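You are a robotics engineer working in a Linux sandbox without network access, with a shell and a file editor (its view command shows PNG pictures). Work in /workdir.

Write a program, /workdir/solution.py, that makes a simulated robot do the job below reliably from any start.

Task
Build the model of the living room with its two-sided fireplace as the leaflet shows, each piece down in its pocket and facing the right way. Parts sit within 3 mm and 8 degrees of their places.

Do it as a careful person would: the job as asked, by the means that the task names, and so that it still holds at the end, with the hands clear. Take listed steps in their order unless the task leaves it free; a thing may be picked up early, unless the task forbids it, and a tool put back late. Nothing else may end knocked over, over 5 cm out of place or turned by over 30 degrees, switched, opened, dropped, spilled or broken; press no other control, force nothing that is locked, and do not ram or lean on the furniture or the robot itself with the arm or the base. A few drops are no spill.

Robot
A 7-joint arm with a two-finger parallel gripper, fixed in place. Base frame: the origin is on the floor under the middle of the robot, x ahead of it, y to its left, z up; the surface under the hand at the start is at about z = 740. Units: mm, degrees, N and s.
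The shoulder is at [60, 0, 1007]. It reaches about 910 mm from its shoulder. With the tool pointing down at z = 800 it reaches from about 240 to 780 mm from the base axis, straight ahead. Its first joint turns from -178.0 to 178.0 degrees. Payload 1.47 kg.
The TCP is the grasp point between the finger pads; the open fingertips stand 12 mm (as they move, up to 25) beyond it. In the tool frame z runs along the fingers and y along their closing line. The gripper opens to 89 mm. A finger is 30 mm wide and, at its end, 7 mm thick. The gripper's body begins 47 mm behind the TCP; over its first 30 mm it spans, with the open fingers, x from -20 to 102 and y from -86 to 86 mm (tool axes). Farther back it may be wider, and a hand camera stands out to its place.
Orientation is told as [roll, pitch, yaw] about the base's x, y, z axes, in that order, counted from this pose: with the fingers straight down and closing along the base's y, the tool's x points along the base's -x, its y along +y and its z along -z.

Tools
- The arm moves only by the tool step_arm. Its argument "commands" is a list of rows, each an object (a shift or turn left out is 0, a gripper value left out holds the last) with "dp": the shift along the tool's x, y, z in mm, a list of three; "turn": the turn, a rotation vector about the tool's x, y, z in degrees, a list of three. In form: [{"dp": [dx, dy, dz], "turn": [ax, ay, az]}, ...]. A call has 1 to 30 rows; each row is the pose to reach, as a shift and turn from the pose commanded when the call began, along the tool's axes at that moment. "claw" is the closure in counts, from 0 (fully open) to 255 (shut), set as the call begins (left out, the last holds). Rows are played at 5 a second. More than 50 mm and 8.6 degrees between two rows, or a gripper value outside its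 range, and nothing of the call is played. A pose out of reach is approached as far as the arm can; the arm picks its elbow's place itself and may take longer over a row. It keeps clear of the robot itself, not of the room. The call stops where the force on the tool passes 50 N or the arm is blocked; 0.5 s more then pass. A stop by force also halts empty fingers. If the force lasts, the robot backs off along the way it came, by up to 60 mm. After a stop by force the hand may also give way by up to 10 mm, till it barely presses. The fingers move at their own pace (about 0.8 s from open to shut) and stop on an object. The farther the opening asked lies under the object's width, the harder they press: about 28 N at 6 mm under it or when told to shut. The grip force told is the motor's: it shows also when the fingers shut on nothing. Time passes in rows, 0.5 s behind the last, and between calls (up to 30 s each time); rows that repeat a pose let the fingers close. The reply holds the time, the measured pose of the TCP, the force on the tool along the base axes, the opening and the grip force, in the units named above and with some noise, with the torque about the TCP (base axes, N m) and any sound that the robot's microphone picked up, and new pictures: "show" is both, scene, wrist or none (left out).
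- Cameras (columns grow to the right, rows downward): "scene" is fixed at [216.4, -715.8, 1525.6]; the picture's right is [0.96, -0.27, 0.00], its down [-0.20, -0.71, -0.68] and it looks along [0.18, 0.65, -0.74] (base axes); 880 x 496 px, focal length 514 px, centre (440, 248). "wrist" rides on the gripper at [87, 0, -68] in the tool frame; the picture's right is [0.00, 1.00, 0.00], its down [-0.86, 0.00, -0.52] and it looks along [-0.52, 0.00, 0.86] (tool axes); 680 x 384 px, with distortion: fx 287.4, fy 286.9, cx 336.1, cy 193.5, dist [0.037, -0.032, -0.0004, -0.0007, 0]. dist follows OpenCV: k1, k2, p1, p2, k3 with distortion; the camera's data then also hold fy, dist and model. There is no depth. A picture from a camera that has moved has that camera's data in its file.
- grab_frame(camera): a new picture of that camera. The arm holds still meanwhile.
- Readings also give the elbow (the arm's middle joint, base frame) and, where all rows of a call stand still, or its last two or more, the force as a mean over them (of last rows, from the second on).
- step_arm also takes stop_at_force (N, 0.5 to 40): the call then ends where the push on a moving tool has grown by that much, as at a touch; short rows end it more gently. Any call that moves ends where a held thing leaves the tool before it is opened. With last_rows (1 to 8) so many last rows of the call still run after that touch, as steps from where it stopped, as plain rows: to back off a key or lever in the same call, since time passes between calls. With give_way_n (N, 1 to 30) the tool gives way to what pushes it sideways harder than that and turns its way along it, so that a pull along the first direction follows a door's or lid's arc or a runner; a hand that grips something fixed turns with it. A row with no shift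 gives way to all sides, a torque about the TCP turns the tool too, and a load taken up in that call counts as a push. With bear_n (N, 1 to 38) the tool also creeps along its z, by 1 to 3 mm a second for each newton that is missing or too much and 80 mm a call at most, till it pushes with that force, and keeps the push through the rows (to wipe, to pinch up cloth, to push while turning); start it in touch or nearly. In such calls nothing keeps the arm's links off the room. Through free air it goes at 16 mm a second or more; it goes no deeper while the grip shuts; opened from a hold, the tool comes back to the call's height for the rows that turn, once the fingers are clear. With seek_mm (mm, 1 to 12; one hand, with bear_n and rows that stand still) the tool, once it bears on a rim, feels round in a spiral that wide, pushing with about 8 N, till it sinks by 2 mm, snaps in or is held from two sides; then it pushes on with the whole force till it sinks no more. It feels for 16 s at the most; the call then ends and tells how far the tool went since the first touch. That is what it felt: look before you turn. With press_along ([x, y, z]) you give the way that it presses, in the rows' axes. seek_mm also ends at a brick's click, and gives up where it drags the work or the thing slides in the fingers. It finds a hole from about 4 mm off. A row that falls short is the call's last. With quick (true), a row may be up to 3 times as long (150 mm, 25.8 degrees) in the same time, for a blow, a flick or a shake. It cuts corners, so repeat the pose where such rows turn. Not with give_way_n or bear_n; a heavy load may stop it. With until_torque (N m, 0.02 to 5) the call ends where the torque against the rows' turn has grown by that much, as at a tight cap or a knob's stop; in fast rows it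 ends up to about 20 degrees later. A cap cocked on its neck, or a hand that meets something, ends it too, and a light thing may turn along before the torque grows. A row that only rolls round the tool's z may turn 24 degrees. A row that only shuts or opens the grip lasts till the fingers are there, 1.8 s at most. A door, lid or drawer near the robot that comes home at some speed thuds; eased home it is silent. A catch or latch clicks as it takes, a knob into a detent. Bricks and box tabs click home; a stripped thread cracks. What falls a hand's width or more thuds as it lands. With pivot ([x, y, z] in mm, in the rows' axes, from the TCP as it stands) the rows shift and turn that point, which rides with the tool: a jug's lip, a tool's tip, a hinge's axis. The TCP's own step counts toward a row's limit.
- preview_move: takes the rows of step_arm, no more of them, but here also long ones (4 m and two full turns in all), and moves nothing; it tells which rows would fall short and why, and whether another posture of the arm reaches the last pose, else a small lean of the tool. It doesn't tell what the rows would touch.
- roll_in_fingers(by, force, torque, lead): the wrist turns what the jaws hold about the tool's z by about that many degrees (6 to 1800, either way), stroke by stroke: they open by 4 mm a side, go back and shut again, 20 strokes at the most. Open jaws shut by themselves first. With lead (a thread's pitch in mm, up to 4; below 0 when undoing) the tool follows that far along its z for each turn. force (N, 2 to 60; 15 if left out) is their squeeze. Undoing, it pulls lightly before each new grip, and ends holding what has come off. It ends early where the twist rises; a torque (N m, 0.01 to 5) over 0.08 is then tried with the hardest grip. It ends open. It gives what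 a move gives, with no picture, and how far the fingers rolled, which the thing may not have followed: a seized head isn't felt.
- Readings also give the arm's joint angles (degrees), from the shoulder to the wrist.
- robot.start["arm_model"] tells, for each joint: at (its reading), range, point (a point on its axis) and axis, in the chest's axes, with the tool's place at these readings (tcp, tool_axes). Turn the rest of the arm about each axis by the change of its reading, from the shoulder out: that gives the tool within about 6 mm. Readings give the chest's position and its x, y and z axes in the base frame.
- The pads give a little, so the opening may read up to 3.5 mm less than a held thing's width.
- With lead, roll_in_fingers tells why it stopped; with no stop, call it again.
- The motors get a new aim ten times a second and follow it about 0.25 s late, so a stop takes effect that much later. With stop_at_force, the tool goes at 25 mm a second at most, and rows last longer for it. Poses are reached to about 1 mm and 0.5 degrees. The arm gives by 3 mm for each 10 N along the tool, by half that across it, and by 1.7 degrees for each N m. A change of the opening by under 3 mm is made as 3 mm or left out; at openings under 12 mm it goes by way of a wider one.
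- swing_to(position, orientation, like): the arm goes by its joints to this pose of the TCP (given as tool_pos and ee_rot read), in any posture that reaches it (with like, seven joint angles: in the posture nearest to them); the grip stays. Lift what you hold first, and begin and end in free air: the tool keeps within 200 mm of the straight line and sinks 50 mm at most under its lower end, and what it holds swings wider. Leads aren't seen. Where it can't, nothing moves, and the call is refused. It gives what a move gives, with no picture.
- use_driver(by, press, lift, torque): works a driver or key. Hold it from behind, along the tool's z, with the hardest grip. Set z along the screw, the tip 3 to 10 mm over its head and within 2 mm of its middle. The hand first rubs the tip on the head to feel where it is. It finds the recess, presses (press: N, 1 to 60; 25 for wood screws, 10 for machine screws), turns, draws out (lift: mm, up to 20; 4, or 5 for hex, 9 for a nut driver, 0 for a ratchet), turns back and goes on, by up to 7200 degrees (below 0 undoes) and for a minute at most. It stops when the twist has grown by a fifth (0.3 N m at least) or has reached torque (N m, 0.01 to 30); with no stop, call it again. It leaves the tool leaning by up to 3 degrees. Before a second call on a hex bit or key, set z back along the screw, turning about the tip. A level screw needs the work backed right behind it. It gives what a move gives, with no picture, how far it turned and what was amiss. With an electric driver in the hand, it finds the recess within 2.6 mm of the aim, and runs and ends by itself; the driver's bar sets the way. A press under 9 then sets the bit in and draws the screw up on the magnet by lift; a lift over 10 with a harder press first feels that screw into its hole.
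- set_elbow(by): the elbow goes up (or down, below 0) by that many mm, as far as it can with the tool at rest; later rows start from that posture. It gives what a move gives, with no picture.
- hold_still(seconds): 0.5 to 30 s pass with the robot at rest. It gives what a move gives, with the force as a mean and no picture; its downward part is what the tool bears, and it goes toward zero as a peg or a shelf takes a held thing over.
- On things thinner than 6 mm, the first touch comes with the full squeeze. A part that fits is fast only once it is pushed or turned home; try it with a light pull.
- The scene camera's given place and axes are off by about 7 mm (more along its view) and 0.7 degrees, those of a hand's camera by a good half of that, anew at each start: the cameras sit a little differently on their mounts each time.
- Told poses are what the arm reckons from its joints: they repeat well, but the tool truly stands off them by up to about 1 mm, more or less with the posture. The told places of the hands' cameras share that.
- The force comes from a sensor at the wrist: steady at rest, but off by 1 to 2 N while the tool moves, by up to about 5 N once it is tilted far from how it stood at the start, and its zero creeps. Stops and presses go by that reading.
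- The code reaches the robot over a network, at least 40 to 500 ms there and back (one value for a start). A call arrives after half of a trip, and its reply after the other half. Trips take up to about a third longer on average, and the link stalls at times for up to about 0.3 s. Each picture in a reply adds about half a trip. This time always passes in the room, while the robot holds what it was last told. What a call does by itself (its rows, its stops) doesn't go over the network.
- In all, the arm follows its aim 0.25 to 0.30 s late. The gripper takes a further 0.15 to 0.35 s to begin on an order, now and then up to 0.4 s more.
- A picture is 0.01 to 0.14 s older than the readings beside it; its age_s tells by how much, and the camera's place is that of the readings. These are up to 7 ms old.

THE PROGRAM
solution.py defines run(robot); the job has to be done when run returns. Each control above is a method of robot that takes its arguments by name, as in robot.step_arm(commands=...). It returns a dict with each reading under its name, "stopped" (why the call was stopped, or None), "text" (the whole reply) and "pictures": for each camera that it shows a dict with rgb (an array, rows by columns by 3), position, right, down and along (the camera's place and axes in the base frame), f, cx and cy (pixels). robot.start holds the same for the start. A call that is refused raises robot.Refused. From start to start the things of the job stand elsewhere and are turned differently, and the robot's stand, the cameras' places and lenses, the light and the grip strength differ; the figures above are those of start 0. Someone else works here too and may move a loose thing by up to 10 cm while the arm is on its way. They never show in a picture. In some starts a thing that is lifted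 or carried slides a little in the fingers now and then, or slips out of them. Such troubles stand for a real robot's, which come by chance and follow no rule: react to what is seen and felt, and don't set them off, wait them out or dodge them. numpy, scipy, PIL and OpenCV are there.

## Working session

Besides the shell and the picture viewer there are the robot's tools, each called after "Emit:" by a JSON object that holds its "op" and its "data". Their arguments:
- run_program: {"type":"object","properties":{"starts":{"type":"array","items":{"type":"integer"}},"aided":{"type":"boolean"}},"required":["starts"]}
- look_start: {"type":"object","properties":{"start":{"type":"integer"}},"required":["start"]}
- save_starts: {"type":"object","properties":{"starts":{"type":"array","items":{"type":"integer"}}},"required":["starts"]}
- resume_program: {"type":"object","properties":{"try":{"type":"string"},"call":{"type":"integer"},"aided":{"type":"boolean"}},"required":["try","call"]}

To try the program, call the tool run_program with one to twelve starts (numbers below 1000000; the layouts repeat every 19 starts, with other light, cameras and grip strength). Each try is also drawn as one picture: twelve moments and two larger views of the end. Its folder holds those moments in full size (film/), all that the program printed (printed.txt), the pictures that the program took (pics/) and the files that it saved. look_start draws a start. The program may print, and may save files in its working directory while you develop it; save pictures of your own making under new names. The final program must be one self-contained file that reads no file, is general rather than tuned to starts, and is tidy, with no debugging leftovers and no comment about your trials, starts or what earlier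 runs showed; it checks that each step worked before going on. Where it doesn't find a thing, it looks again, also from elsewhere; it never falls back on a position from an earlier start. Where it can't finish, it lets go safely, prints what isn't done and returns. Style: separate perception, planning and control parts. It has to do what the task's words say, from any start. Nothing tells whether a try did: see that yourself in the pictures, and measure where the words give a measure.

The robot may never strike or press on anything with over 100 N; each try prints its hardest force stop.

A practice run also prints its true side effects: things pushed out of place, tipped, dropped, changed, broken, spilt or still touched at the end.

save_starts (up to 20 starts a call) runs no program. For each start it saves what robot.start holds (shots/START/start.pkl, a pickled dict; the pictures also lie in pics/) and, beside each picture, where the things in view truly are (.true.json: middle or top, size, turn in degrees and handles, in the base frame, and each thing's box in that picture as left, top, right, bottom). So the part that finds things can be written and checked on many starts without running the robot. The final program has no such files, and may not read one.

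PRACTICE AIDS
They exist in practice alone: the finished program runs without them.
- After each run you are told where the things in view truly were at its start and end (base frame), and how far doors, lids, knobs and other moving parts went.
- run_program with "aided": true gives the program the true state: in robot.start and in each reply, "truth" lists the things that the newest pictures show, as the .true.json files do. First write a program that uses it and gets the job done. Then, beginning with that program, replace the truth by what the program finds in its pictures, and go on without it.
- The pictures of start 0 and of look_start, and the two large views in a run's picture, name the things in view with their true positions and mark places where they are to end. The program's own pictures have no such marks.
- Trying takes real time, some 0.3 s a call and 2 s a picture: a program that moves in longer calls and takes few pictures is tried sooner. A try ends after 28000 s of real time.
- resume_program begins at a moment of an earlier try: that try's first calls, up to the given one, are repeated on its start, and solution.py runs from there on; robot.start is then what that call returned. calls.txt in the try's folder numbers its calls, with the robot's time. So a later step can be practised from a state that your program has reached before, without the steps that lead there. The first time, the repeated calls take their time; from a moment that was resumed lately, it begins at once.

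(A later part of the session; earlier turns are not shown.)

```bash
cd /workdir && cat src/h_control.py | head -520
```

```text
# ======================================================================================
# Control: the arm
# ======================================================================================


class Setback(Exception):
    """A step went wrong in a way that a fresh look and a new try may mend."""


class Arm:
    """Plays planned poses on the robot and keeps its latest reading."""

    def __init__(self, robot):
        self.robot, self.reading = robot, robot.start
        self.shut, self.load = False, 0.0  # whether the fingers press, and the width of the piece that they hold
        self.cramped = False  # whether it has fallen short of a pose since it was last in a good posture

    @property
    def pose(self):
        return tool_pose(self.reading)

    @property
    def opening(self):
        return self.reading["gripper_width"]

    @property
    def roll(self):
        return self.reading["joint angles"][6]

    def call(self, control, **arguments):
        try:
            self.reading = control(**arguments)
        except self.robot.Refused as refusal:
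            raise Setback(f"a move was refused ({refusal})") from refusal

    def play(self, poses, look=False, **options):
        """One call of step_arm; True if nothing stopped it."""
        steps = inverse(self.pose) @ np.array(poses)
        rows = [{"dp": step[:3, 3].tolist(), "turn": turn_vector(step[:3, :3]).tolist()} for step in steps]
        self.call(self.robot.step_arm, commands=rows, show="wrist" if look else "none", **options)
        stopped = self.reading["stopped"] or ""
        self.cramped |= "blocked" in stopped
        if self.load and (self.opening < self.load - 3 or "left the tool" in stopped):
            self.load = 0.0
            raise Setback("the piece slipped in the fingers or out of them")
        return not stopped

    def raise_elbow(self):
        self.call(self.robot.set_elbow, by=250)

    def limber_up(self):
        """Turns the wrist away from its limit and raises the elbow."""
        self.follow(glide(self.pose, nudged(self.pose, np.r_[0, 0, 0, np.clip(self.roll, -75, 75) * UP])))
        self.raise_elbow()

    def swing(self, goal, joints):
        """Rises to the goal's height, then goes there by the joints."""
        self.creep(at_height(self.pose, goal[2, 3]), 5, 8)
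        orientation = Rotation.from_matrix(goal[:3, :3] @ HAND_DOWN).as_euler("xyz", degrees=True)
        self.cramped = False
        self.call(self.robot.swing_to, position=goal[:3, 3].tolist(), orientation=orientation.tolist(), like=joints.tolist())

    def follow(self, path, look=False, **options):
        """Along the path, in as many calls as it needs, with a picture at the end if wanted."""
        path = list(path) + [path[-1]] * (3 if look else 1)
        while path:
            turned = Rotation.from_matrix(np.array(path)[:30, :3, :3] @ self.pose[:3, :3].T).magnitude()
            count = int(np.argmax(np.r_[turned > np.radians(165), True]))
            count -= 4 * (0 < len(path) - count < 4)
            if not self.play(path[:count], look and count == len(path), **options):
                return False
            if np.abs(twist_between(self.pose, path[count - 1]) / [8, 8, 8, 3, 3, 3]).max() > 1:
                self.cramped = True
                return False
            path = path[count:]
        return True

    def creep(self, goal, step, force, look=False):
        """Straight to the goal in rows of that length; False if a touch ended the move."""
        return self.follow(glide(self.pose, goal, step=step), look, stop_at_force=force)

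    def align(self, goal):
        """Takes out what is left between the pose and a goal close by, as far as the arm's smallest step allows."""
        for _ in range(3):
            if np.all(np.abs(twist_between(self.pose, goal)) < [0.5, 0.5, 1.5, 0.5, 0.5, 0.35]):
                break
            self.follow(glide(self.pose, goal, step=5))

    def ease_in(self):
        """Pushes lightly downward and gives way sideways, so that a rim's bevel guides the piece; then eases off."""
        self.play([self.pose] * 12, bear_n=5, give_way_n=1, press_along=(self.pose[:3, :3].T @ -UP).tolist())
        self.play([shifted(self.pose, UP * np.clip(self.reading["force"][2] / 2.5 - 0.5, 0, 2))])

    def grip(self):
        self.shut = True
        self.play([self.pose] * 4, look=True, claw=255)

    def open(self, opening):
        self.shut, self.load = False, 0.0
        self.play([self.pose] * 4, claw=claw_for(opening))

    def let_go(self, floor):
        """Lowers whatever the fingers still hold till it rests, opens them a little, and rises."""
        self.load = 0.0
        self.play([self.pose] * 3)
        if self.shut and self.opening > 2:
            self.creep(at_height(self.pose, floor + tip_length(self.opening)), 2, 2.5)
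            self.open(opening_for(self.opening))
        self.shut = False
        self.creep(shifted(self.pose, 60 * UP), 5, 8)


def claw_for(opening):
    return int(round(255 * (1 - opening / FULL_OPENING)))


# ======================================================================================
# Control: looking round
# ======================================================================================

# Rows of target x and y on the table, bearing, angle from the vertical and distance of the camera.
PLATE_STATIONS = [(-100, -45, 0, 31, 250), (100, 45, 0, 31, 250), (100, -45, 180, 31, 250), (-100, 45, 180, 31, 250),
                  (0, 0, 90, 31, 260), (0, 0, 270, 31, 260), (0, 0, 45, 4, 250), (0, 0, 225, 4, 250),
                  (0, 0, 170, 52, 280), (0, 0, 330, 52, 280)]
TRAY_PLACES = {-1: (-345, -10), 1: (345, -10)}
PLATE_PLACE = (0, -10)
TALLEST_LOOSE = max((shape.high - shape.low).max() for shape in SHAPES.values()) + TRAY_FLOOR


def stations_round(x, y, turned, distance):
    return [(x, y, bearing + turned, 31, distance) for bearing in range(0, 360, 60)] + [(x, y, turned, 3, distance + 10)]


class Scout:
    """Moves the camera round and keeps the knowledge of the workplace up to date."""

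    def __init__(self, arm):
        self.arm, self.mount, self.gain = arm, np.eye(4), 1.0
        self.workplace = self.navigator = None
        self.kinematics = Kinematics(arm.reading)
        self.camera = inverse(arm.pose) @ self.view().pose
        self.bearings = itertools.count(0, 25)
        self.unfound = []  # the kinds that the latest survey did not find

    def view(self):
        return View(self.arm.reading, mount=self.mount, gain=self.gain)

    def terrain(self, *without):
        return Terrain(self.workplace.table, self.workplace.bodies(*without))

    def fly(self, goal, opening):
        """Takes the empty hand to the goal, if it can over all that may stand about unseen, and takes a picture."""
        self.mind_posture()
        terrain, points = self.terrain(), hand_points(max(opening, opening_for(self.arm.opening - 2 * FINGER_GAP)))
        for option in (terrain.raised(self.workplace.table[2, 3] + TALLEST_LOOSE), terrain):
            if path := self.navigator.route(option, self.arm.pose, self.arm.roll, goal, points, laden=False):
                return self.arm.follow(path, look=True, claw=claw_for(opening))
        return False

    def mind_posture(self):
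        """Brings the arm back to the posture that all plans assume, if it has strayed from it."""
        arm, bearing = self.arm, np.clip(heading(self.arm.pose[:3, 3]), -60, 60)
        if arm.cramped or not self.navigator.reaches([arm.pose], arm.roll):
            goal = make_pose(430 * direction(bearing) + (self.workplace.table[2, 3] + 260) * UP, hand_turn(bearing + 180))
            arm.swing(goal, self.kinematics.solve([goal])[0][0])
        elif abs(arm.reading["joint angles"][1]) > abs(self.kinematics.solve([arm.pose])[0][0, 1]) + 25:
            arm.raise_elbow()

    def visit(self, stations):
        """Readings with pictures from those of the stations that the arm can get to."""
        terrain = self.terrain().raised(self.workplace.table[2, 3] + TALLEST_LOOSE)
        tour = self.navigator.tour(terrain, self.camera, self.workplace.table, stations, self.arm.pose)
        return [self.arm.reading for pose in tour if self.fly(pose, FULL_OPENING)]

    def lay_out(self, plate):
        table = flat_pose(*plate[:2, 3], plate[2, 3] - PLATE_SIZE[2], heading(plate[:3, 0]))
        self.workplace = Workplace(table, Body(PLATE, plate, "plate"))
        self.navigator = Navigator(self.kinematics, table)

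    def find_plate(self):
        """Finds the plate from afar, then measures it, and with it the camera's mount and colours, from close by."""
        views = [View(self.arm.reading, "scene"), self.view()]
        centre = np.array([450, 0, TABLE_HEIGHT + PLATE_SIZE[2]])
        self.arm.limber_up()
        for _ in range(3):
            plate, _ = search_plate(views, centre, 520, np.arange(0, 360, 4), 5)
            plate, _ = search_plate(views, plate[:3, 3], 30, heading(plate[:3, 0]) + np.arange(-4, 4, 0.5), 2.5)
            self.lay_out(plate)
            readings = self.visit(PLATE_STATIONS)
            if calibration := calibrate([View(reading) for reading in readings], plate):
                self.mount, plate = calibration
                self.gain = white_balance([View(reading, mount=self.mount) for reading in readings], plate)
                self.camera = self.camera @ self.mount
                note("cal", mount=self.mount, gain=self.gain, plate=plate)  # DEBUG
                return self.lay_out(plate)
            views += [View(reading) for reading in readings]
        raise Setback("the plate was not found")

    def views_of(self, place, distance=320):
        """Views from all round a place on the table, each time from new bearings."""
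        readings = self.visit(stations_round(*place, next(self.bearings), distance))
        if len(readings) < 3:
            raise Setback("the camera could not be brought round the place")
        return [View(reading, mount=self.mount, gain=self.gain) for reading in readings]

    def take_stock(self, seen):
        """Brings the workplace up to date by the views of some places."""
        workplace = self.workplace
        patches = [(views, workplace.table @ flat_pose(*place, 0)) for place, views in seen.items()]
        for views, frame in patches:
            note("stock", frame=frame, loose=[(b.kind, b.pose) for b in workplace.loose], built=[(LEAFLET.index(s), b.pose) for s, b in workplace.built.items()], trays=[b.pose for b in workplace.trays], plate=workplace.plate.pose, table=workplace.table, tools=[v.tool for v in views], missing=workplace.missing())  # DEBUG
            workplace.review(views, frame)
        workplace.search(patches)
        note("searched", missing=workplace.missing())  # DEBUG

    def survey(self):
        """Finds the trays and the pieces in and beside them, and looks over the plate if some are still missing."""
        workplace = self.workplace
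        seen = {place: self.views_of(place) for place in TRAY_PLACES.values()}
        workplace.trays = [tray for side, place in TRAY_PLACES.items() if (tray := find_tray(seen[place], workplace.table, side))]
        self.take_stock(seen)
        if workplace.missing():
            self.inspect(PLATE_PLACE)
        self.unfound = workplace.missing()

    def inspect(self, place):
        self.take_stock({place: self.views_of(place, 280)})

    def look_about(self):
        """Looks round where the hand is, and farther if that leaves a piece missing."""
        self.inspect(tuple(np.clip(apply(inverse(self.workplace.table), self.arm.pose[:3, 3])[:2], [-420, -110], [420, 50])))
        if Counter(self.workplace.missing()) - Counter(self.unfound):
            self.survey()


# ======================================================================================
# Control: taking a piece and putting it down
# ======================================================================================

# Where, beside the place as it is seen, the piece is offered to it in turn.
OFFERS = [0 * UP] * 2 + [1.7 * direction(angle) for angle in (0, 180, 60, 240, 120, 300)]


class Handler:
    """Carries out one transfer, checking by sight and touch as it goes."""

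    def __init__(self, scout, planner, transfer):
        self.scout, self.arm, self.workplace = scout, scout.arm, scout.workplace
        self.planner, self.transfer, self.piece = planner, transfer, transfer.piece
        self.opening, self.grip = opening_for(transfer.width), inverse(transfer.grasp)
        self.terrain, self.imprint, self.askew = planner.terrain, None, False

    @property
    def others(self):
        return self.workplace.bodies(self.piece)

    @property
    def load_points(self):
        """The outline of the hand and the piece; if that has turned in the fingers, all the room that it may take."""
        points = Body(self.piece.shape, self.grip).points
        if self.askew:
            points = np.vstack([(points + slide * UP) @ turn([0, swing, 0]) for slide in (0, 20) for swing in range(-90, 91, 10)])
        return np.vstack([hand_points(self.opening), points[thinned(points, 4)]])

    @staticmethod
    def above(terrain, tool, points, least):
        """The pose over the given one at which the points clear the terrain round them."""
        return shifted(tool, UP * max(least, CLEARANCE + 1 - terrain.headroom(tool[None], points, MARGIN)[0, 0]))

    def sight_piece(self, views):
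        """Refits the piece where it stands, and gives the pose from which to grip it."""
        piece = self.piece
        before = piece.pose  # DEBUG
        piece.pose = fit_pose(piece.shape, piece.pose, views, self.others, [2, 2, 0.3, 0.1, 0.1, 2], (6, 4, 3, 2, 2))
        note("sight", kind=piece.kind, pose=piece.pose, moved=twist_between(before, piece.pose), credit=credit(piece, views[-1:], self.others))  # DEBUG
        if credit(piece, views[:1], self.others) < DOUBTFUL:
            raise Setback("the piece is not where it was")
        return nearest_twin(piece.shape, piece.pose, self.transfer.source) @ self.transfer.grasp

    def take(self, check_neighbours):
        piece = self.piece
        hover = self.above(self.terrain.plus(piece), self.transfer.source @ self.transfer.grasp, hand_points(self.opening), 60)
        if not self.scout.fly(hover, self.opening):
            raise Setback("the way to the piece is not free")
        views = [self.scout.view()]
        tool = self.sight_piece(views)
        if check_neighbours and any(self.workplace.shows_gone(other, views) for other in self.workplace.loose if other is not piece):
            raise Setback("another piece has been moved")
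        self.arm.align(at_height(tool, hover[2, 3]))
        if not self.arm.creep(shifted(tool, 4 * UP), 5, 4, look=True):
            raise Setback("the fingers met something")
        tool = self.sight_piece(views + [self.scout.view()])
        if not self.arm.creep(tool, 1, 3):
            note("floor")  # DEBUG
            self.arm.follow([shifted(self.arm.pose, UP)])
        self.arm.grip()
        if not -4.5 < self.arm.opening - self.transfer.width < 2.5:
            raise Setback("the fingers did not close on the piece")
        self.arm.load, view = self.arm.opening, self.scout.view()
        self.imprint = Imprint(piece.shape, nearest_twin(piece.shape, piece.pose, self.transfer.source), view, self.others)
        self.grip = inverse(view.tool) @ self.imprint.pose_in(view)
        note("closed", kind=piece.kind, width=self.arm.opening, want=self.transfer.width, grip=self.grip, seen=nearest_twin(piece.shape, piece.pose, self.transfer.source), off=twist_between(inverse(self.transfer.grasp), self.grip), marks=self.imprint.marks.count)  # DEBUG
        if not self.arm.creep(shifted(self.arm.pose, 12 * UP), 3, 8):
            raise Setback("the piece is caught")

    def sight_grip(self):
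        """Refits the piece in the fingers, or notes that it has shifted too far for that."""
        view = self.scout.view()
        share = self.imprint.follow(view)
        self.askew |= share < 0.33
        if not self.askew:
            self.grip = inverse(view.tool) @ self.imprint.pose_in(view)
        self.piece.pose = view.tool @ self.grip
        note("grip", kind=self.piece.kind, grip=self.grip, share=share, width=self.arm.opening)  # DEBUG

    def carry(self, target, least):
        """Brings the piece, low and slowly, to stand over the target, and gives the height of the tool there."""
        hover = self.above(self.terrain, target @ inverse(self.grip), self.load_points, least)
        path = self.scout.navigator.route(self.terrain, self.arm.pose, self.arm.roll, hover, self.load_points, laden=True)
        if not path or not self.arm.follow(path, look=True):
            raise Setback("the way with the piece is not free")
        return hover[2, 3]

    def tool_for(self, target):
        """The tool's pose that puts the piece, as it is held now, at the target."""
        tool = nearest_twin(self.piece.shape, target, self.piece.pose) @ inverse(self.grip)
        if self.terrain.headroom(tool[None], hand_points(self.opening), 0)[0, 0] < 0:
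            raise Setback("there is no room for the hand as it holds the piece now")
        return tool

    def sight_place(self, step):
        """Refits the piece, the plate and what is to bear the piece, and gives the tool's pose for the place."""
        workplace, view = self.workplace, self.scout.view()
        self.sight_grip()
        if self.askew:
            raise Setback("the piece has turned in the fingers")
        plate, support = workplace.plate, workplace.support(step)
        before = workplace.place(step)  # DEBUG
        frame = make_pose(workplace.place(step)[:3, 3])
        pose = fit_pose(PLATE, plate.pose, [view], workplace.pieces(), [1, 1, 0.5, 0.1, 0.1, 0.5], (5, 3, 2, 2), frame)
        note("plate", support=edge_support(PLATE, pose, [view], workplace.pieces()))  # DEBUG
        if edge_support(PLATE, pose, [view], workplace.pieces())[0] < 0.35:
            raise Setback("the plate is not where it was")
        workplace.move_plate(pose)
        if support is not plate:
            freedom = [0.4, 0.4, 0.05, 0.02, 0.02, 0.7]
            support.pose = fit_pose(support.shape, support.pose, [view], workplace.bodies(support), freedom, (3, 2, 2))
        note("place", plate=plate.pose, place=workplace.place(step), moved=twist_between(before, workplace.place(step)), support=edge_support(support.shape, support.pose, [view], workplace.bodies(support)))  # DEBUG
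        return self.tool_for(workplace.place(step))

    def sinks_in(self, step, tool, offset):
        """Lowers the piece from just over the rim; True if it went all the way down."""
        self.arm.align(shifted(tool, offset + (step.depth + 2.5) * UP))
        err = twist_between(tool, self.arm.pose)  # DEBUG
        self.arm.creep(shifted(tool, offset - 6 * UP), 0.8, 2.5)
        first = self.arm.pose[2, 3] - tool[2, 3]  # DEBUG
        if self.arm.pose[2, 3] - tool[2, 3] > 1.2:
            self.arm.ease_in()
        note("insert", kind=step.kind, first=first, left=self.arm.pose[2, 3] - tool[2, 3], err=err, force=self.arm.reading["force"])  # DEBUG
        return self.arm.pose[2, 3] - tool[2, 3] < min(step.depth - 2.6, 2.4)

    def insert(self, step):
        workplace = self.workplace
        height = self.carry(self.transfer.target, step.depth + 20)
        tool = self.sight_place(step)
        self.arm.align(at_height(tool, height))
        for offset in OFFERS:
            if not self.arm.creep(shifted(tool, (step.depth + 3) * UP), 4, 4, look=True):
                self.arm.follow([shifted(self.arm.pose, 4 * UP)], look=True)
            tool = self.sight_place(step)
            if self.sinks_in(step, tool, offset):
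                break
            self.arm.follow([at_height(self.arm.pose, tool[2, 3] + step.depth + 3)])
        else:
            raise Setback("the piece does not go in")
        self.release(workplace.place(step))
        workplace.loose.remove(self.piece)
        workplace.built[step] = self.piece
        if workplace.shows_unseated(step, [self.scout.view()]):
            raise Setback("the piece does not seem to sit in its place")

    def set_down(self, target):
        height = self.carry(target, 25)
        self.sight_grip()
        tool = self.tool_for(target)
        self.arm.align(at_height(tool, height))
        self.arm.creep(shifted(tool, 4 * UP), 1.5 if self.askew else 4, 3)
        self.arm.creep(shifted(tool, -6 * UP), 0.8, 2)
        self.release(target)
        piece = self.piece
        piece.pose = fit_pose(piece.shape, piece.pose, [self.scout.view()], self.others, [2, 2, 0.1, 0.1, 0.1, 3], (6, 4, 3, 2, 2))
        if credit(piece, [self.scout.view()], self.others) < DOUBTFUL:
            raise Setback("the piece did not stay as it was put")

    def release(self, target):
        """Opens the fingers, lifts the hand clear and takes a picture."""
        self.piece.pose = nearest_twin(self.piece.shape, target, self.piece.pose)
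        self.arm.open(self.opening)
        clear = self.above(self.terrain.plus(self.piece), self.arm.pose, hand_points(self.opening), 45)
        if not self.arm.creep(clear, 5, 6, look=True):
            raise Setback("the fingers met something as they rose")

    def retreat(self):
        """Gets rid of the piece as gently as can be, and leaves it to be found anew."""
        if self.arm.load:
            with suppress(Setback):
                self.arm.creep(self.above(self.terrain, self.arm.pose, self.load_points, 12), 3, 8, look=True)
                self.sight_grip()
                spot = self.planner.put_by(inverse(self.grip), self.transfer.width)
                self.set_down(self.transfer.source if spot is None else spot)
        if self.piece in self.workplace.loose:
            self.workplace.loose.remove(self.piece)
        self.arm.let_go(self.workplace.ground(self.arm.pose[:3, 3]))

    def carry_out(self, check_neighbours):
        try:
            self.take(check_neighbours)
            if self.transfer.step:
                self.insert(self.transfer.step)
            else:
                self.set_down(self.transfer.target)
        except Setback:
            self.retreat()
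            raise


# ======================================================================================
# Control: the job
# ======================================================================================

TRIES_PER_STEP = 14


class Builder:
    """Works through the leaflet, and looks afresh whenever something goes wrong."""

    def __init__(self, robot):
        self.scout = Scout(Arm(robot))
        self.shunned = []  # poses of the tool that have not led to a good grip
        self.just_looked = False

    def planner(self, piece, ignored=()):
        return GraspPlanner(self.scout.kinematics, self.scout.camera, self.scout.workplace, self.shunned, piece, ignored)

    def open_steps(self):
        workplace = self.scout.workplace
        return [step for step in LEAFLET if not workplace or step not in workplace.built]

    def advance(self, step):
        """Makes the next transfer for the step; surveys the table anew if none can be planned."""
        workplace = self.scout.workplace
        transfer = next_transfer(self.planner, workplace, step)
        if not transfer:
            note("setback", why="no transfer " + step.kind)  # DEBUG
            self.just_looked = True
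            return self.scout.survey()
        note("plan", kind=transfer.piece.kind, cost=transfer.cost, total=transfer.total, final=bool(transfer.step), width=transfer.width, lean=angle_between((transfer.source @ transfer.grasp)[:3, 2], -UP), grasp=transfer.grasp, source=transfer.source, target=transfer.target)  # DEBUG
        workplace.loosen(transfer.piece)
        try:
            Handler(self.scout, self.planner(transfer.piece), transfer).carry_out(check_neighbours=not self.just_looked)
            self.just_looked = False
        except Setback as setback:
            print(f"{transfer.piece.kind}: {setback}; looking again")
            note("setback", why=transfer.piece.kind + ": " + str(setback))  # DEBUG
            self.shunned.append(transfer.source @ transfer.grasp)
            self.just_looked = True
            self.scout.look_about()

    def build(self):
        self.scout.find_plate()
        tries = Counter()
        while steps := self.open_steps():
            tries[steps[0]] += 1
            if tries[steps[0]] > TRIES_PER_STEP:
                raise Setback(f"the {steps[0].kind} could not be brought to its place")
            try:
                self.advance(steps[0])
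                if not self.open_steps():
                    self.scout.inspect(PLATE_PLACE)
            except Setback as setback:
                print(f"A look failed: {setback}")


def run(robot):
    builder = Builder(robot)
    try:
        builder.build()
        print("The model is built.")
    except Setback as setback:
        print(f"Stopped: {setback}. Not in place: {', '.join(step.kind for step in builder.open_steps()) or 'nothing known'}.")
```

```bash
cd /workdir && cat src/e_finding.py
```

```text
# ======================================================================================
# Perception: finding the trays and the pieces
# ======================================================================================

CELL, LAYER, LEVELS = 2.5, 3.0, 40
PATCH, BORDER = 110, 24  # in cells: half the side of the ground that is searched at a time, and of the largest piece
DOUBTFUL = 0.23  # the credit below which a piece is not taken to be there


def colour_codes(colours):
    return (np.clip(colours, 0, 255).astype(np.int32) >> 2) @ np.array([4096, 64, 1], np.int32)


@cache
def likeness(material, darkest):
    """For each colour code, how well it passes for the material: in shade, in full light or with a sheen."""
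    colours, best = lattice(*[np.arange(2, 256, 4)] * 3), np.inf
    sheens = (0, 12, 24) if material in (RED, LEAF, GREEN, BRASS, NAVY, SHADE) else (0, 8)
    for paint, sheen in itertools.product(np.array(PAINTS[material], float), sheens):
        shade = np.clip((colours - sheen) @ paint / (paint @ paint), darkest, 1.15)
        error = np.linalg.norm(colours - sheen - shade[:, None] * paint, axis=1)
        best = np.minimum(best, error / (4 + 0.035 * shade * paint.max()))
    return robust_weights(best, 2.0).astype(np.float32)


def colour_support(shape, pose, views, others):
    """How well the colours seen on the shape's faces fit their materials."""
    skin, scores, weights = shape.skin, [0.0], [1e-6]
    points, normals = apply(pose, skin.point), skin.normal @ pose[:3, :3].T
    for view in views:
        facing = dot(normals, unit(view.eye - points))
        seen = facing > 0.25
        seen[seen] = view.shows(points[seen] + 0.3 * normals[seen], [Body(shape, pose), *others])
        codes = colour_codes(sample(view.image, view.project(points[seen])))
        for material in set(skin.material[seen]):
            these = skin.material[seen] == material
            scores.extend(likeness(material, 0.42)[codes[these]])
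            weights.extend((facing * skin.area)[seen][these])
    return np.average(scores, weights=weights)


@cache
def top_view(shape, index):
    """The shape in one of its rests from above: places and materials of its top, of its surroundings, and its level edges."""
    rest, step = shape.rests[index], np.clip(shape.radius / 7, 3.5, 6)
    eye, turned = apply(inverse(rest), 5000 * UP), rest[:3, :3].T
    top = shape.skin.where((shape.skin.normal @ turned)[:, 2] > 0.5)
    top = Samples(point=apply(rest, top.point), material=top.material).where(~shape.hides(top.point + 0.3 * top.normal, eye))
    edges = shape.contours(eye)
    edges.update(point=apply(rest, edges.point), along=edges.along @ turned, outward=edges.outward @ turned)
    edges = edges.where((np.abs(edges.along[:, 2]) < 0.5) & (edges.bend > -10))
    beside = Samples(point=edges.point + 5 * unit(edges.outward * [1, 1, 0]), material=edges.materials.max(1))
    beside = beside.where(cKDTree(top.point[:, :2]).query(beside.point[:, :2])[0] > 4.5)
    return [part.where(thinned(part.point, size * step)) for part, size in ((top, 1.2), (beside, 1.5), (edges, 1))]


@cache
def all_round(shape):
    """A few samples from all over the shape: of its skin and of its sharp edges."""
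    return [part.where(scattered(part.point, 48)) for part in (shape.skin, shape.edges.where(shape.edges.bend > 40))]


def doubled(along):
    """The cosine and sine of twice the heading of these directions, shortened for those that aren't level."""
    x, y = along[..., 0], along[..., 1]
    return np.stack([x * x - y * y, 2 * x * y], -1).astype(np.float32)


def distinct(shape, options, count):
    """The best of the (score, pose) options that differ from each other."""
    chosen = []
    for score, pose in sorted(options, key=itemgetter(0), reverse=True):
        if len(chosen) < count and not any(alike(shape, pose, other, 12, 25) for _, other in chosen):
            chosen.append((score, pose))
    return chosen


def novelty(view, image, known):
    """For each pixel, from 0 to 1, how little its colour is accounted for by the known bodies there; 0 beside them all."""
    codes, covered = colour_codes(image), np.zeros((len(PAINTS) + 1, *view.size[::-1] // 4 + 1), np.uint8)
    for body in known:
        skin = body.shape.skin
        points = apply(body.pose, skin.point)
        pixels = view.project(points)
        shown = view.frames(pixels, 0) & (dot(skin.normal @ body.pose[:3, :3].T, view.eye - points) > 0)
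        columns, rows = pixels[shown].astype(int).T // 4
        covered[skin.material[shown], rows, columns] = 1
    covered = ndimage.maximum_filter(covered, (1, 3, 3))
    covered[AIR] = ~covered.any(0)
    covered[LAMINATE] &= 1 - ndimage.minimum_filter(np.delete(covered, LAMINATE, 0).max(0), 5)
    explained = np.zeros(codes.shape, np.float32)
    for material in np.flatnonzero(covered.any((1, 2))):
        region = cv2.resize(covered[material], view.size, interpolation=cv2.INTER_NEAREST)
        explained = np.maximum(explained, region if material == AIR else region * likeness(material, 0.45)[codes])
    return cv2.dilate(1 - cv2.dilate(np.minimum(1.5 * explained, 1), np.ones((5, 5))), np.ones((11, 11)))


class Evidence:
    """The colours and level edges on which several views agree, in layers above a patch of ground."""

    def __init__(self, views, frame, ground, known):
        self.views, self.frame = views, frame
        self.ground = apply(frame, lattice(*[CELL * np.arange(-PATCH, PATCH + 1)] * 2, [0])).reshape(2 * PATCH + 1, -1, 3)
        self.ground[..., 2] = ground(self.ground)
        self.images = [cv2.GaussianBlur(view.image, (0, 0), 0.5 * CELL * view.scale_at(frame[:3, 3]).clip(0.5, 2)) for view in views]
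        self.weights = [0.5 + 0.5 * novelty(view, image, known) if known else np.ones_like(image[..., 0])
                        for view, image in zip(views, self.images)]
        self.layers, self.votes = {}, {}

    def layer(self, level):
        """Each view's colour codes and share of the vote, and the edges' doubled directions."""
        if level not in self.layers:
            self.layers[level] = self.gather(level)
        return self.layers[level]

    def gather(self, level):
        codes, shown, weights, edges = [], [], [], []
        for view, image, weight in zip(self.views, self.images, self.weights):
            pixels = view.project(self.ground + UP * level * LAYER)
            colours = sample(image, pixels)
            shades = np.log(colours + 15)
            shades = 3 * shades - 2 * shades.mean(-1, keepdims=True)
            dx, dy = (cv2.Sobel(shades, -1, *order, scale=0.125) for order in ((0, 1), (1, 0)))
            xx, yy, xy = dot(dx, dx), dot(dy, dy), dot(dx, dy)
            edges.append(np.array([yy - xx, -2 * xy]) / (xx + yy + 0.006))
            codes.append(colour_codes(colours))
            shown.append(cv2.erode(sample(view.open_mask, pixels, cv2.INTER_NEAREST), np.ones((3, 3))))
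            weights.append(sample(weight, pixels))
        shares = np.multiply(shown, weights) / np.maximum(np.sum(shown, 0), len(shown) / 2).astype(np.float32)
        return np.array(codes), shares, (shares[:, None] * edges).sum(0)

    def colour(self, material, level):
        if (material, level) not in self.votes:
            codes, shares, _ = self.layer(level)
            self.votes[material, level] = (likeness(material, 0.6)[codes] * shares).sum(0)
        return self.votes[material, level]


class RestingSearch(Evidence):
    """Tries a shape at every place and turn on the ground: upright, or in all its rests."""

    def __init__(self, views, frame, workplace, upright_only):
        super().__init__(views, frame, workplace.ground, () if upright_only else (workplace.top, *workplace.bodies()))
        self.upright_only = upright_only

    def scores(self, top, beside, edges, yaw):
        size, rotation = 2 * (PATCH - BORDER) + 1, turn(UP * yaw)

        def windows(part):
            cells = np.rint(part.point @ rotation.T / [CELL, CELL, LAYER]).astype(int)
            corners = np.clip(cells[:, :2] + BORDER, 0, 2 * BORDER)
            return [(level, np.s_[..., i:i + size, j:j + size]) for (i, j), level in zip(corners, cells[:, 2])]

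        inside, outside = (sum(self.colour(material, level)[window] for material, (level, window)
                               in zip(part.material, windows(part))) / max(part.count, 1) for part in (top, beside))
        outline = sum(np.tensordot(parts, self.layer(level)[2][window], 1)
                      for parts, (level, window) in zip(doubled(edges.along @ rotation.T), windows(edges))) / edges.count
        return (np.maximum(outline, 0) + 0.5 * np.maximum(inside - outside, 0)) * (0.25 + inside)

    def guesses(self, shape, count):
        """The most promising poses of the shape, as (score, pose)."""
        options = []
        for index, rest in enumerate(shape.rests[:1 if self.upright_only else None]):
            top, beside, edges = top_view(shape, index)
            period = 360 if abs(rest[2, 2]) < 0.9 else 360 / shape.folds if shape.folds else 1
            for yaw in spread(0, period, np.degrees(4.5 / np.linalg.norm(edges.point[:, :2], axis=1).max())):
                scores = self.scores(top, beside, edges, yaw)
                peaks = np.flatnonzero(scores == cv2.dilate(scores, np.ones((9, 9))))
                for peak in peaks[np.argsort(-scores.flat[peaks])[:4]]:
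                    place = self.ground[tuple(np.add(np.unravel_index(peak, scores.shape), BORDER))]
                    options.append((scores.flat[peak], flat_pose(*place, yaw + heading(self.frame[:3, 0])) @ rest))
        return distinct(shape, options, count)


class TumbledSearch(Evidence):
    """Lets many poses of a shape, turned every which way, climb toward where they explain the views best."""

    def __init__(self, views, frame, workplace):
        super().__init__(views, frame, lambda _: frame[2, 3], (workplace.top, *workplace.bodies()))
        self.random, self.size = np.random.default_rng(0), (*self.ground.shape[:2], LEVELS)
        self.edges = np.stack([self.layer(level)[2] for level in range(LEVELS)], -1).reshape(2, -1).T.copy()
        self.barred = np.repeat(~workplace.top.covers(self.ground), LEVELS)
        for body in workplace.bodies():
            self.barred[self.cells(apply(inverse(frame) @ body.pose, body.shape.filling))] = True

    def cells(self, points):
        cells = np.rint(points * np.float32([1 / CELL, 1 / CELL, 1 / LAYER])).astype(np.int32) + np.int32([PATCH, PATCH, 0])
        return np.ravel_multi_index(np.moveaxis(cells, -1, 0), self.size, mode="clip")

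    def colours(self, shape):
        """For each cell, the share of the views that show any of the shape's colours there, and those of each material."""
        tables = [likeness(material, 0.45) for material in np.unique(all_round(shape)[0].material)]
        volumes = np.array([np.stack([(table[codes] * shares).sum(0) for codes, shares, _ in map(self.layer, range(LEVELS))], -1).ravel()
                            for table in (np.max(tables, 0), *tables)])
        volumes[:, self.barred] = -0.5
        return volumes

    def scores(self, shape, colours, places, rotations):
        skin, edges = all_round(shape)
        places, rotations = places[:, None].astype(np.float32), rotations.transpose(0, 2, 1).astype(np.float32)
        points = (skin.point - skin.normal - shape.middle).astype(np.float32) @ rotations + places
        cells, upward = self.cells(points), np.maximum(rotations[..., 2] @ skin.normal.T, 1e-3)
        own = colours[np.unique(skin.material, return_inverse=True)[1] + 1, cells]
        inside = (np.where(points[..., 2] > -2, colours[0, cells], -0.5).mean(1) + np.average(own, 1, upward)) / 2
        seen = self.edges[self.cells((edges.point - shape.middle).astype(np.float32) @ rotations + places)]
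        along = doubled(edges.along.astype(np.float32) @ rotations)
        shown = np.clip(0.8 + rotations[..., 2] @ edges.outward.T, 0, 1)
        outline = dot(dot(seen, along), shown) / (dot(np.hypot(along[..., 0], along[..., 1]), shown) + 1)
        return (np.maximum(outline, 0) + 0.7 * inside) * np.maximum(inside, 0)

    def guesses(self, shape, count):
        """The most promising poses of the shape, as (score, pose)."""
        colours, size = self.colours(shape), self.size
        reach = round(0.6 * shape.radius / CELL)
        chance = ndimage.uniform_filter(colours[0].reshape(size), reach).clip(0) ** 4
        chance = (chance * ndimage.uniform_filter(np.square(self.edges).sum(1).reshape(size), 3 * reach).clip(0)).ravel() + np.float64(1e-12)
        places = np.transpose(np.unravel_index(self.random.choice(chance.size, 30000, p=chance / chance.sum()), size))
        places, rotations = (places - [PATCH, PATCH, 0]) * [CELL, CELL, LAYER], Rotation.random(len(places), self.random).as_matrix()
        scores = self.scores(shape, colours, places, rotations)
        for climbers, stride in zip((800, 600, 400, 300, 200, 150, 100, 60), (6, 5, 4, 3, 2.5, 2, 1.5, 1)):
            best = np.argsort(-scores)[:climbers]
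            steps = self.random.normal(0, stride, (climbers, 20, 6)) * np.linspace(0, 1, 20)[:, None] ** 0.5
            places = (places[best, None] + steps[..., :3]).reshape(-1, 3)
            rotations = turn(steps[..., 3:].reshape(-1, 3) * 90 / shape.radius) @ np.repeat(rotations[best], 20, 0)
            scores = self.scores(shape, colours, places, rotations)
            best = scores.reshape(climbers, 20).argmax(1) + 20 * np.arange(climbers)
            places, rotations, scores = places[best], rotations[best], scores[best]
        poses = [self.frame @ make_pose(place - rotation @ shape.middle, rotation) for place, rotation in zip(places, rotations)]
        return distinct(shape, zip(scores, poses), count)


def nearest_twin(shape, pose, other):
    """Of the poses in which the shape looks just as in this one, the nearest to the other."""
    spin = spin_of(pose[:3, :3].T @ other[:3, :3])
    return pose @ flat_pose(0, 0, 0, spin - (wrap(spin, 360 / shape.folds) if shape.folds else 0))


def alike(shape, pose, other, distance, angle):
    turned = twist_between(nearest_twin(shape, pose, other), other)[3:]
    apart = apply(pose, shape.middle) - apply(other, shape.middle)
    return np.linalg.norm(apart) < distance and np.linalg.norm(turned) < angle


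def settle(shape, pose, views, others, ground):
    """The shape's pose by the views: flat on its ground if they allow that, else as they show it."""
    free = fit_pose(shape, pose, views, others, [5, 5, 3, 3, 3, 6], (3, 2, 2))
    rest = max(shape.rests, key=lambda rest: rest[2, :3] @ free[2, :3])
    middle, between = apply(free, shape.middle), free[:3, :3] @ rest[:3, :3].T
    flat = flat_pose(*middle[:2], ground(middle), spin_of(between)) @ rest
    gaps = apply(flat, shape.edges.point) - apply(free, shape.edges.point)
    if np.abs(gaps).max() > 5:
        return free
    flat = fit_pose(shape, flat, views, others, [2, 2, 0.08, 0.01, 0.01, 3], (2, 2))
    supports = [edge_support(shape, option, views, others)[0] for option in (flat, free)]
    level = gaps[:, 2].min() < 2.5 and np.ptp(gaps[:, 2]) < 1.5
    return free if supports[1] > supports[0] + 0.06 and not level else flat


def credit(body, views, others):
    """From 0 to 1, how well the views bear the body out."""
    support, amount = edge_support(body.shape, body.pose, views, others)
    return support * min(1, amount / 15) * colour_support(body.shape, body.pose, views, others)


def refined(shape, pose, views, others):
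    return fit_pose(shape, pose, views, others, [5, 5, 5, 8, 8, 8], (6, 5, 4, 3, 2, 2))


@cache
def look_alikes(shape):
    """The turns about its middle after which the shape fills much the same room."""
    group = Rotation.create_group("O" if shape.folds else "I").as_matrix()
    changes = [make_pose(shape.middle - rotation @ shape.middle, rotation) for rotation in group]
    options = [(np.mean(shape.material_at(apply(change, shape.filling)) != AIR), change) for change in changes]
    return [change for share, change in distinct(shape, options, len(options)) if share > 0.7]


def right_way_round(body, views, workplace):
    """The body or a look-alike of it, whichever accounts best for the edges; in doubt the more upright one."""
    shape, others = body.shape, workplace.bodies()

    def rated(pose):
        support, amount = edge_support(shape, pose, views, others)
        detail = np.sqrt(amount * sum(shape.contours(apply(inverse(pose), view.eye)).count for view in views))
        likely = (1 + 0.075 * pose[2, 2]) * (1 if workplace.has_room_for(Body(shape, pose)) else 0.5)
        return (support - 0.35) * detail * colour_support(shape, pose, views, others) ** 2 * likely, pose

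    options = distinct(shape, [rated(refined(shape, body.pose @ change, views, others)) for change in look_alikes(shape)], 4)
    options = [rated(settle(shape, pose, views, others, workplace.ground)) for _, pose in options]
    note("ways", kind=body.kind, options=options)  # DEBUG
    return Body(shape, max(options, key=itemgetter(0))[1], body.kind)


def recognise(searches, least_credit, workplace):
    """Adds those of the missing pieces that the searches turn up to the loose ones; True if there were any."""
    views, missing = searches[0].views, Counter(workplace.missing())
    guesses = [(score, Body(SHAPES[kind], pose, kind)) for search in searches for kind, count in missing.items()
               for score, pose in search.guesses(SHAPES[kind], 4 + 2 * count) if score > 0.1]
    guesses = [(score, body) for score, body in guesses if not any(map(body.overlaps, workplace.pieces()))]
    bodies = [Body(body.shape, refined(body.shape, body.pose, views, workplace.bodies()), body.kind) for score, body in guesses
              if not any(better > 1.7 * score and body.overlaps(rival) for better, rival in guesses)]
    rated = [(credit(body, views, workplace.bodies()), body) for body in bodies]
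    for score, body in sorted(rated, key=itemgetter(0), reverse=True):
        if score > DOUBTFUL and body.kind in workplace.missing() and not any(map(body.overlaps, workplace.pieces())):
            body = right_way_round(body, views, workplace)
            note("candidate", kind=body.kind, pose=body.pose, first=score, credit=credit(body, views, workplace.bodies()), tumbled=len(searches) > 1, support=edge_support(body.shape, body.pose, views, workplace.bodies())[0], taken=workplace.has_room_for(body) and credit(body, views, workplace.bodies()) > least_credit(body))  # DEBUG
            if workplace.has_room_for(body) and credit(body, views, workplace.bodies()) > least_credit(body):
                workplace.loose.append(body)
    return Counter(workplace.missing()) != missing


def find_tray(views, table, side):
    """The tray on one side of the plate, by the wood of its rim; None if there is none."""
    frame = table @ flat_pose(side * 320, 0, 0)
    ground = apply(frame, lattice(*[CELL * np.arange(-130, 131)] * 2, [TRAY.high[2]]))
    wood = np.mean([likeness(WOOD, 0.6)[colour_codes(sample(v.image, v.project(ground)))] for v in views], 0).reshape(261, -1)
    wood = np.maximum(cv2.morphologyEx(wood, cv2.MORPH_TOPHAT, np.ones((7, 7))), 0)
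    rim = (TRAY.material_at(lattice(*[CELL * np.arange(-85, 86)] * 2, [8])) == WOOD).reshape(171, -1).astype(np.float32)
    found = []
    for yaw in np.arange(-30, 30.1, 1):
        turned = cv2.warpAffine(rim / rim.sum(), cv2.getRotationMatrix2D((85, 85), yaw, 1), rim.shape)
        _, score, _, (column, row) = cv2.minMaxLoc(cv2.matchTemplate(wood, turned, cv2.TM_CCORR))
        found.append((score, CELL * (row - 45), CELL * (column - 45), yaw))
    score, x, y, yaw = max(found)
    pose = fit_pose(TRAY, frame @ flat_pose(x, y, 0, yaw), views, [], [5, 5, 0.01, 0.01, 0.01, 1], (3, 2, 2))
    return Body(TRAY, pose, "tray") if score > 0.2 else None


@dataclass
class Workplace:
    """What is known of the table: the plate, the trays, the loose pieces and those that are built in."""

    table: np.ndarray
    plate: Body
    trays: list = field(default_factory=list)
    loose: list = field(default_factory=list)
    built: dict = field(default_factory=dict)
    hemmed_in: Body = None  # the loose piece that others are being cleared away from

    def bodies(self, *without):
        return [body for body in (self.plate, *self.trays, *self.loose, *self.built.values()) if body not in without]

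    def pieces(self, *without):
        return self.bodies(self.plate, *self.trays, *without)

    def ground(self, points):
        in_tray = np.any([np.zeros(points.shape[:-1]), *(tray.covers(points) for tray in self.trays)], 0)
        return self.table[2, 3] + np.maximum(PLATE_SIZE[2] * self.plate.covers(points), TRAY_FLOOR * in_tray)

    @property
    def top(self):
        return Body(TABLE_TOP, self.table)

    def has_room_for(self, body):
        """Whether the body is over the table and reaches into nothing that is known."""
        return self.top.covers(body.middle) and not any(map(body.overlaps, (self.top, *self.bodies())))

    def support(self, step):
        return next((body for body in self.built.values() if body.kind == step.on), self.plate)

    def place(self, step):
        return self.support(step).pose @ step.place

    def loosen(self, piece):
        """Counts the piece among the loose and free ones, also if it was built or hemmed in."""
        self.hemmed_in = None if piece is self.hemmed_in else self.hemmed_in
        self.built = {step: body for step, body in self.built.items() if body is not piece}
        if piece not in self.loose:
            self.loose.append(piece)

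    def move_plate(self, pose):
        """Takes the plate, with all that is built on it, to stand at the pose."""
        change = pose @ inverse(self.plate.pose)
        for body in (self.plate, *self.built.values()):
            body.pose = change @ body.pose

    def shows_gone(self, piece, views):
        """Whether the views show clearly that the piece is not where it is taken to be."""
        others = self.bodies(piece)
        seen = Body(piece.shape, fit_pose(piece.shape, piece.pose, views, others, [1, 1, 0.5, 0.5, 0.5, 1], (4, 3, 2)))
        amount = edge_support(seen.shape, seen.pose, views, others)[1]
        note("gone", kind=piece.kind, amount=amount, credit=credit(seen, views, others), support=edge_support(seen.shape, seen.pose, views, others)[0], at=piece.middle)  # DEBUG
        return amount > 20 and credit(seen, views, others) < DOUBTFUL

    def shows_unseated(self, step, views):
        """Whether the views show clearly that a built piece is not down in its place."""
        piece = self.built[step]
        shape, others = piece.shape, self.bodies(piece)
        seated = fit_pose(shape, piece.pose, views, others, [0.5, 0.5, 0.03, 0.03, 0.03, 1], (3, 2, 2))
        free = fit_pose(shape, piece.pose, views, others, [2, 2, 2, 3, 3, 3], (7, 5, 4, 3, 2, 2))
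        if_seated, if_free = (credit(Body(shape, pose), views, others) for pose in (seated, free))
        place = nearest_twin(shape, self.place(step), free)
        raised = (apply(free, shape.edges.point) - apply(place, shape.edges.point))[:, 2].max()
        displaced = if_free > if_seated + 0.05 and (raised > 2.5 or not alike(shape, free, place, 3, 7))
        note("seated", kind=piece.kind, amount=edge_support(shape, seated, views, others)[1], seated=if_seated, free=if_free, displaced=displaced, raised=raised, off=twist_between(place, free), views=len(views))  # DEBUG
        return edge_support(shape, seated, views, others)[1] > 30 and (displaced or if_seated < DOUBTFUL)

    def burdens(self, step):
        """The later steps whose pieces stand on or over this step's piece."""
        later = LEAFLET[LEAFLET.index(step) + 1:]
        return [other for other in later if other in self.built and self.built[other].stands_over(self.built[step])]

    def review_plate(self, views):
        pose, pieces = self.plate.pose, self.pieces()
        options = [pose]
        if edge_support(PLATE, pose, views, pieces)[0] < 0.5:
            options.append(search_plate(views, pose[:3, 3], 120, heading(pose[:3, 0]) + np.arange(-30, 31), 2.5)[0])
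        options = [fit_pose(PLATE, option, views, pieces, [3, 3, 0.05, 0.01, 0.01, 1], (5, 4, 3, 2, 2)) for option in options]
        self.move_plate(max(options, key=lambda option: edge_support(PLATE, option, views, pieces)[0]))

    def review(self, views, frame):
        """Refits what stands round the frame's origin, and forgets the pieces that have gone from there."""

        def near(body):
            return np.abs(apply(inverse(frame), body.middle)[:2]).max() < 175

        if near(self.plate):
            self.review_plate(views)
        for step in reversed(LEAFLET):
            if step in self.built and near(self.built[step]) and not self.burdens(step) and self.shows_unseated(step, views):
                self.loosen(self.built[step])
        for piece in list(filter(near, self.loose)):
            piece.pose = settle(piece.shape, piece.pose, views, self.bodies(piece), self.ground)
            note("review", kind=piece.kind, credit=credit(piece, views, self.bodies(piece)))  # DEBUG
            if credit(piece, views, self.bodies(piece)) < 0.35:
                self.loose.remove(piece)

    def search(self, patches):
        """Looks for the missing pieces in the views of some patches: first for plain upright ones, then for any."""
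        for views, frame in patches:
            if self.missing():
                recognise([RestingSearch(views, frame, self, True)], lambda body: 0.5 if upright(body.pose) else 1, self)
        for views, frame in patches:
            fruitful = True
            while fruitful and self.missing():
                fruitful = recognise([RestingSearch(views, frame, self, False), TumbledSearch(views, frame, self)], lambda _: 0.41, self)

    def missing(self):
        """The kinds of the pieces whose whereabouts are unknown."""
        kinds = [step.kind for step in LEAFLET]
        for body in self.pieces():
            kinds.remove(body.kind)
        return kinds
```

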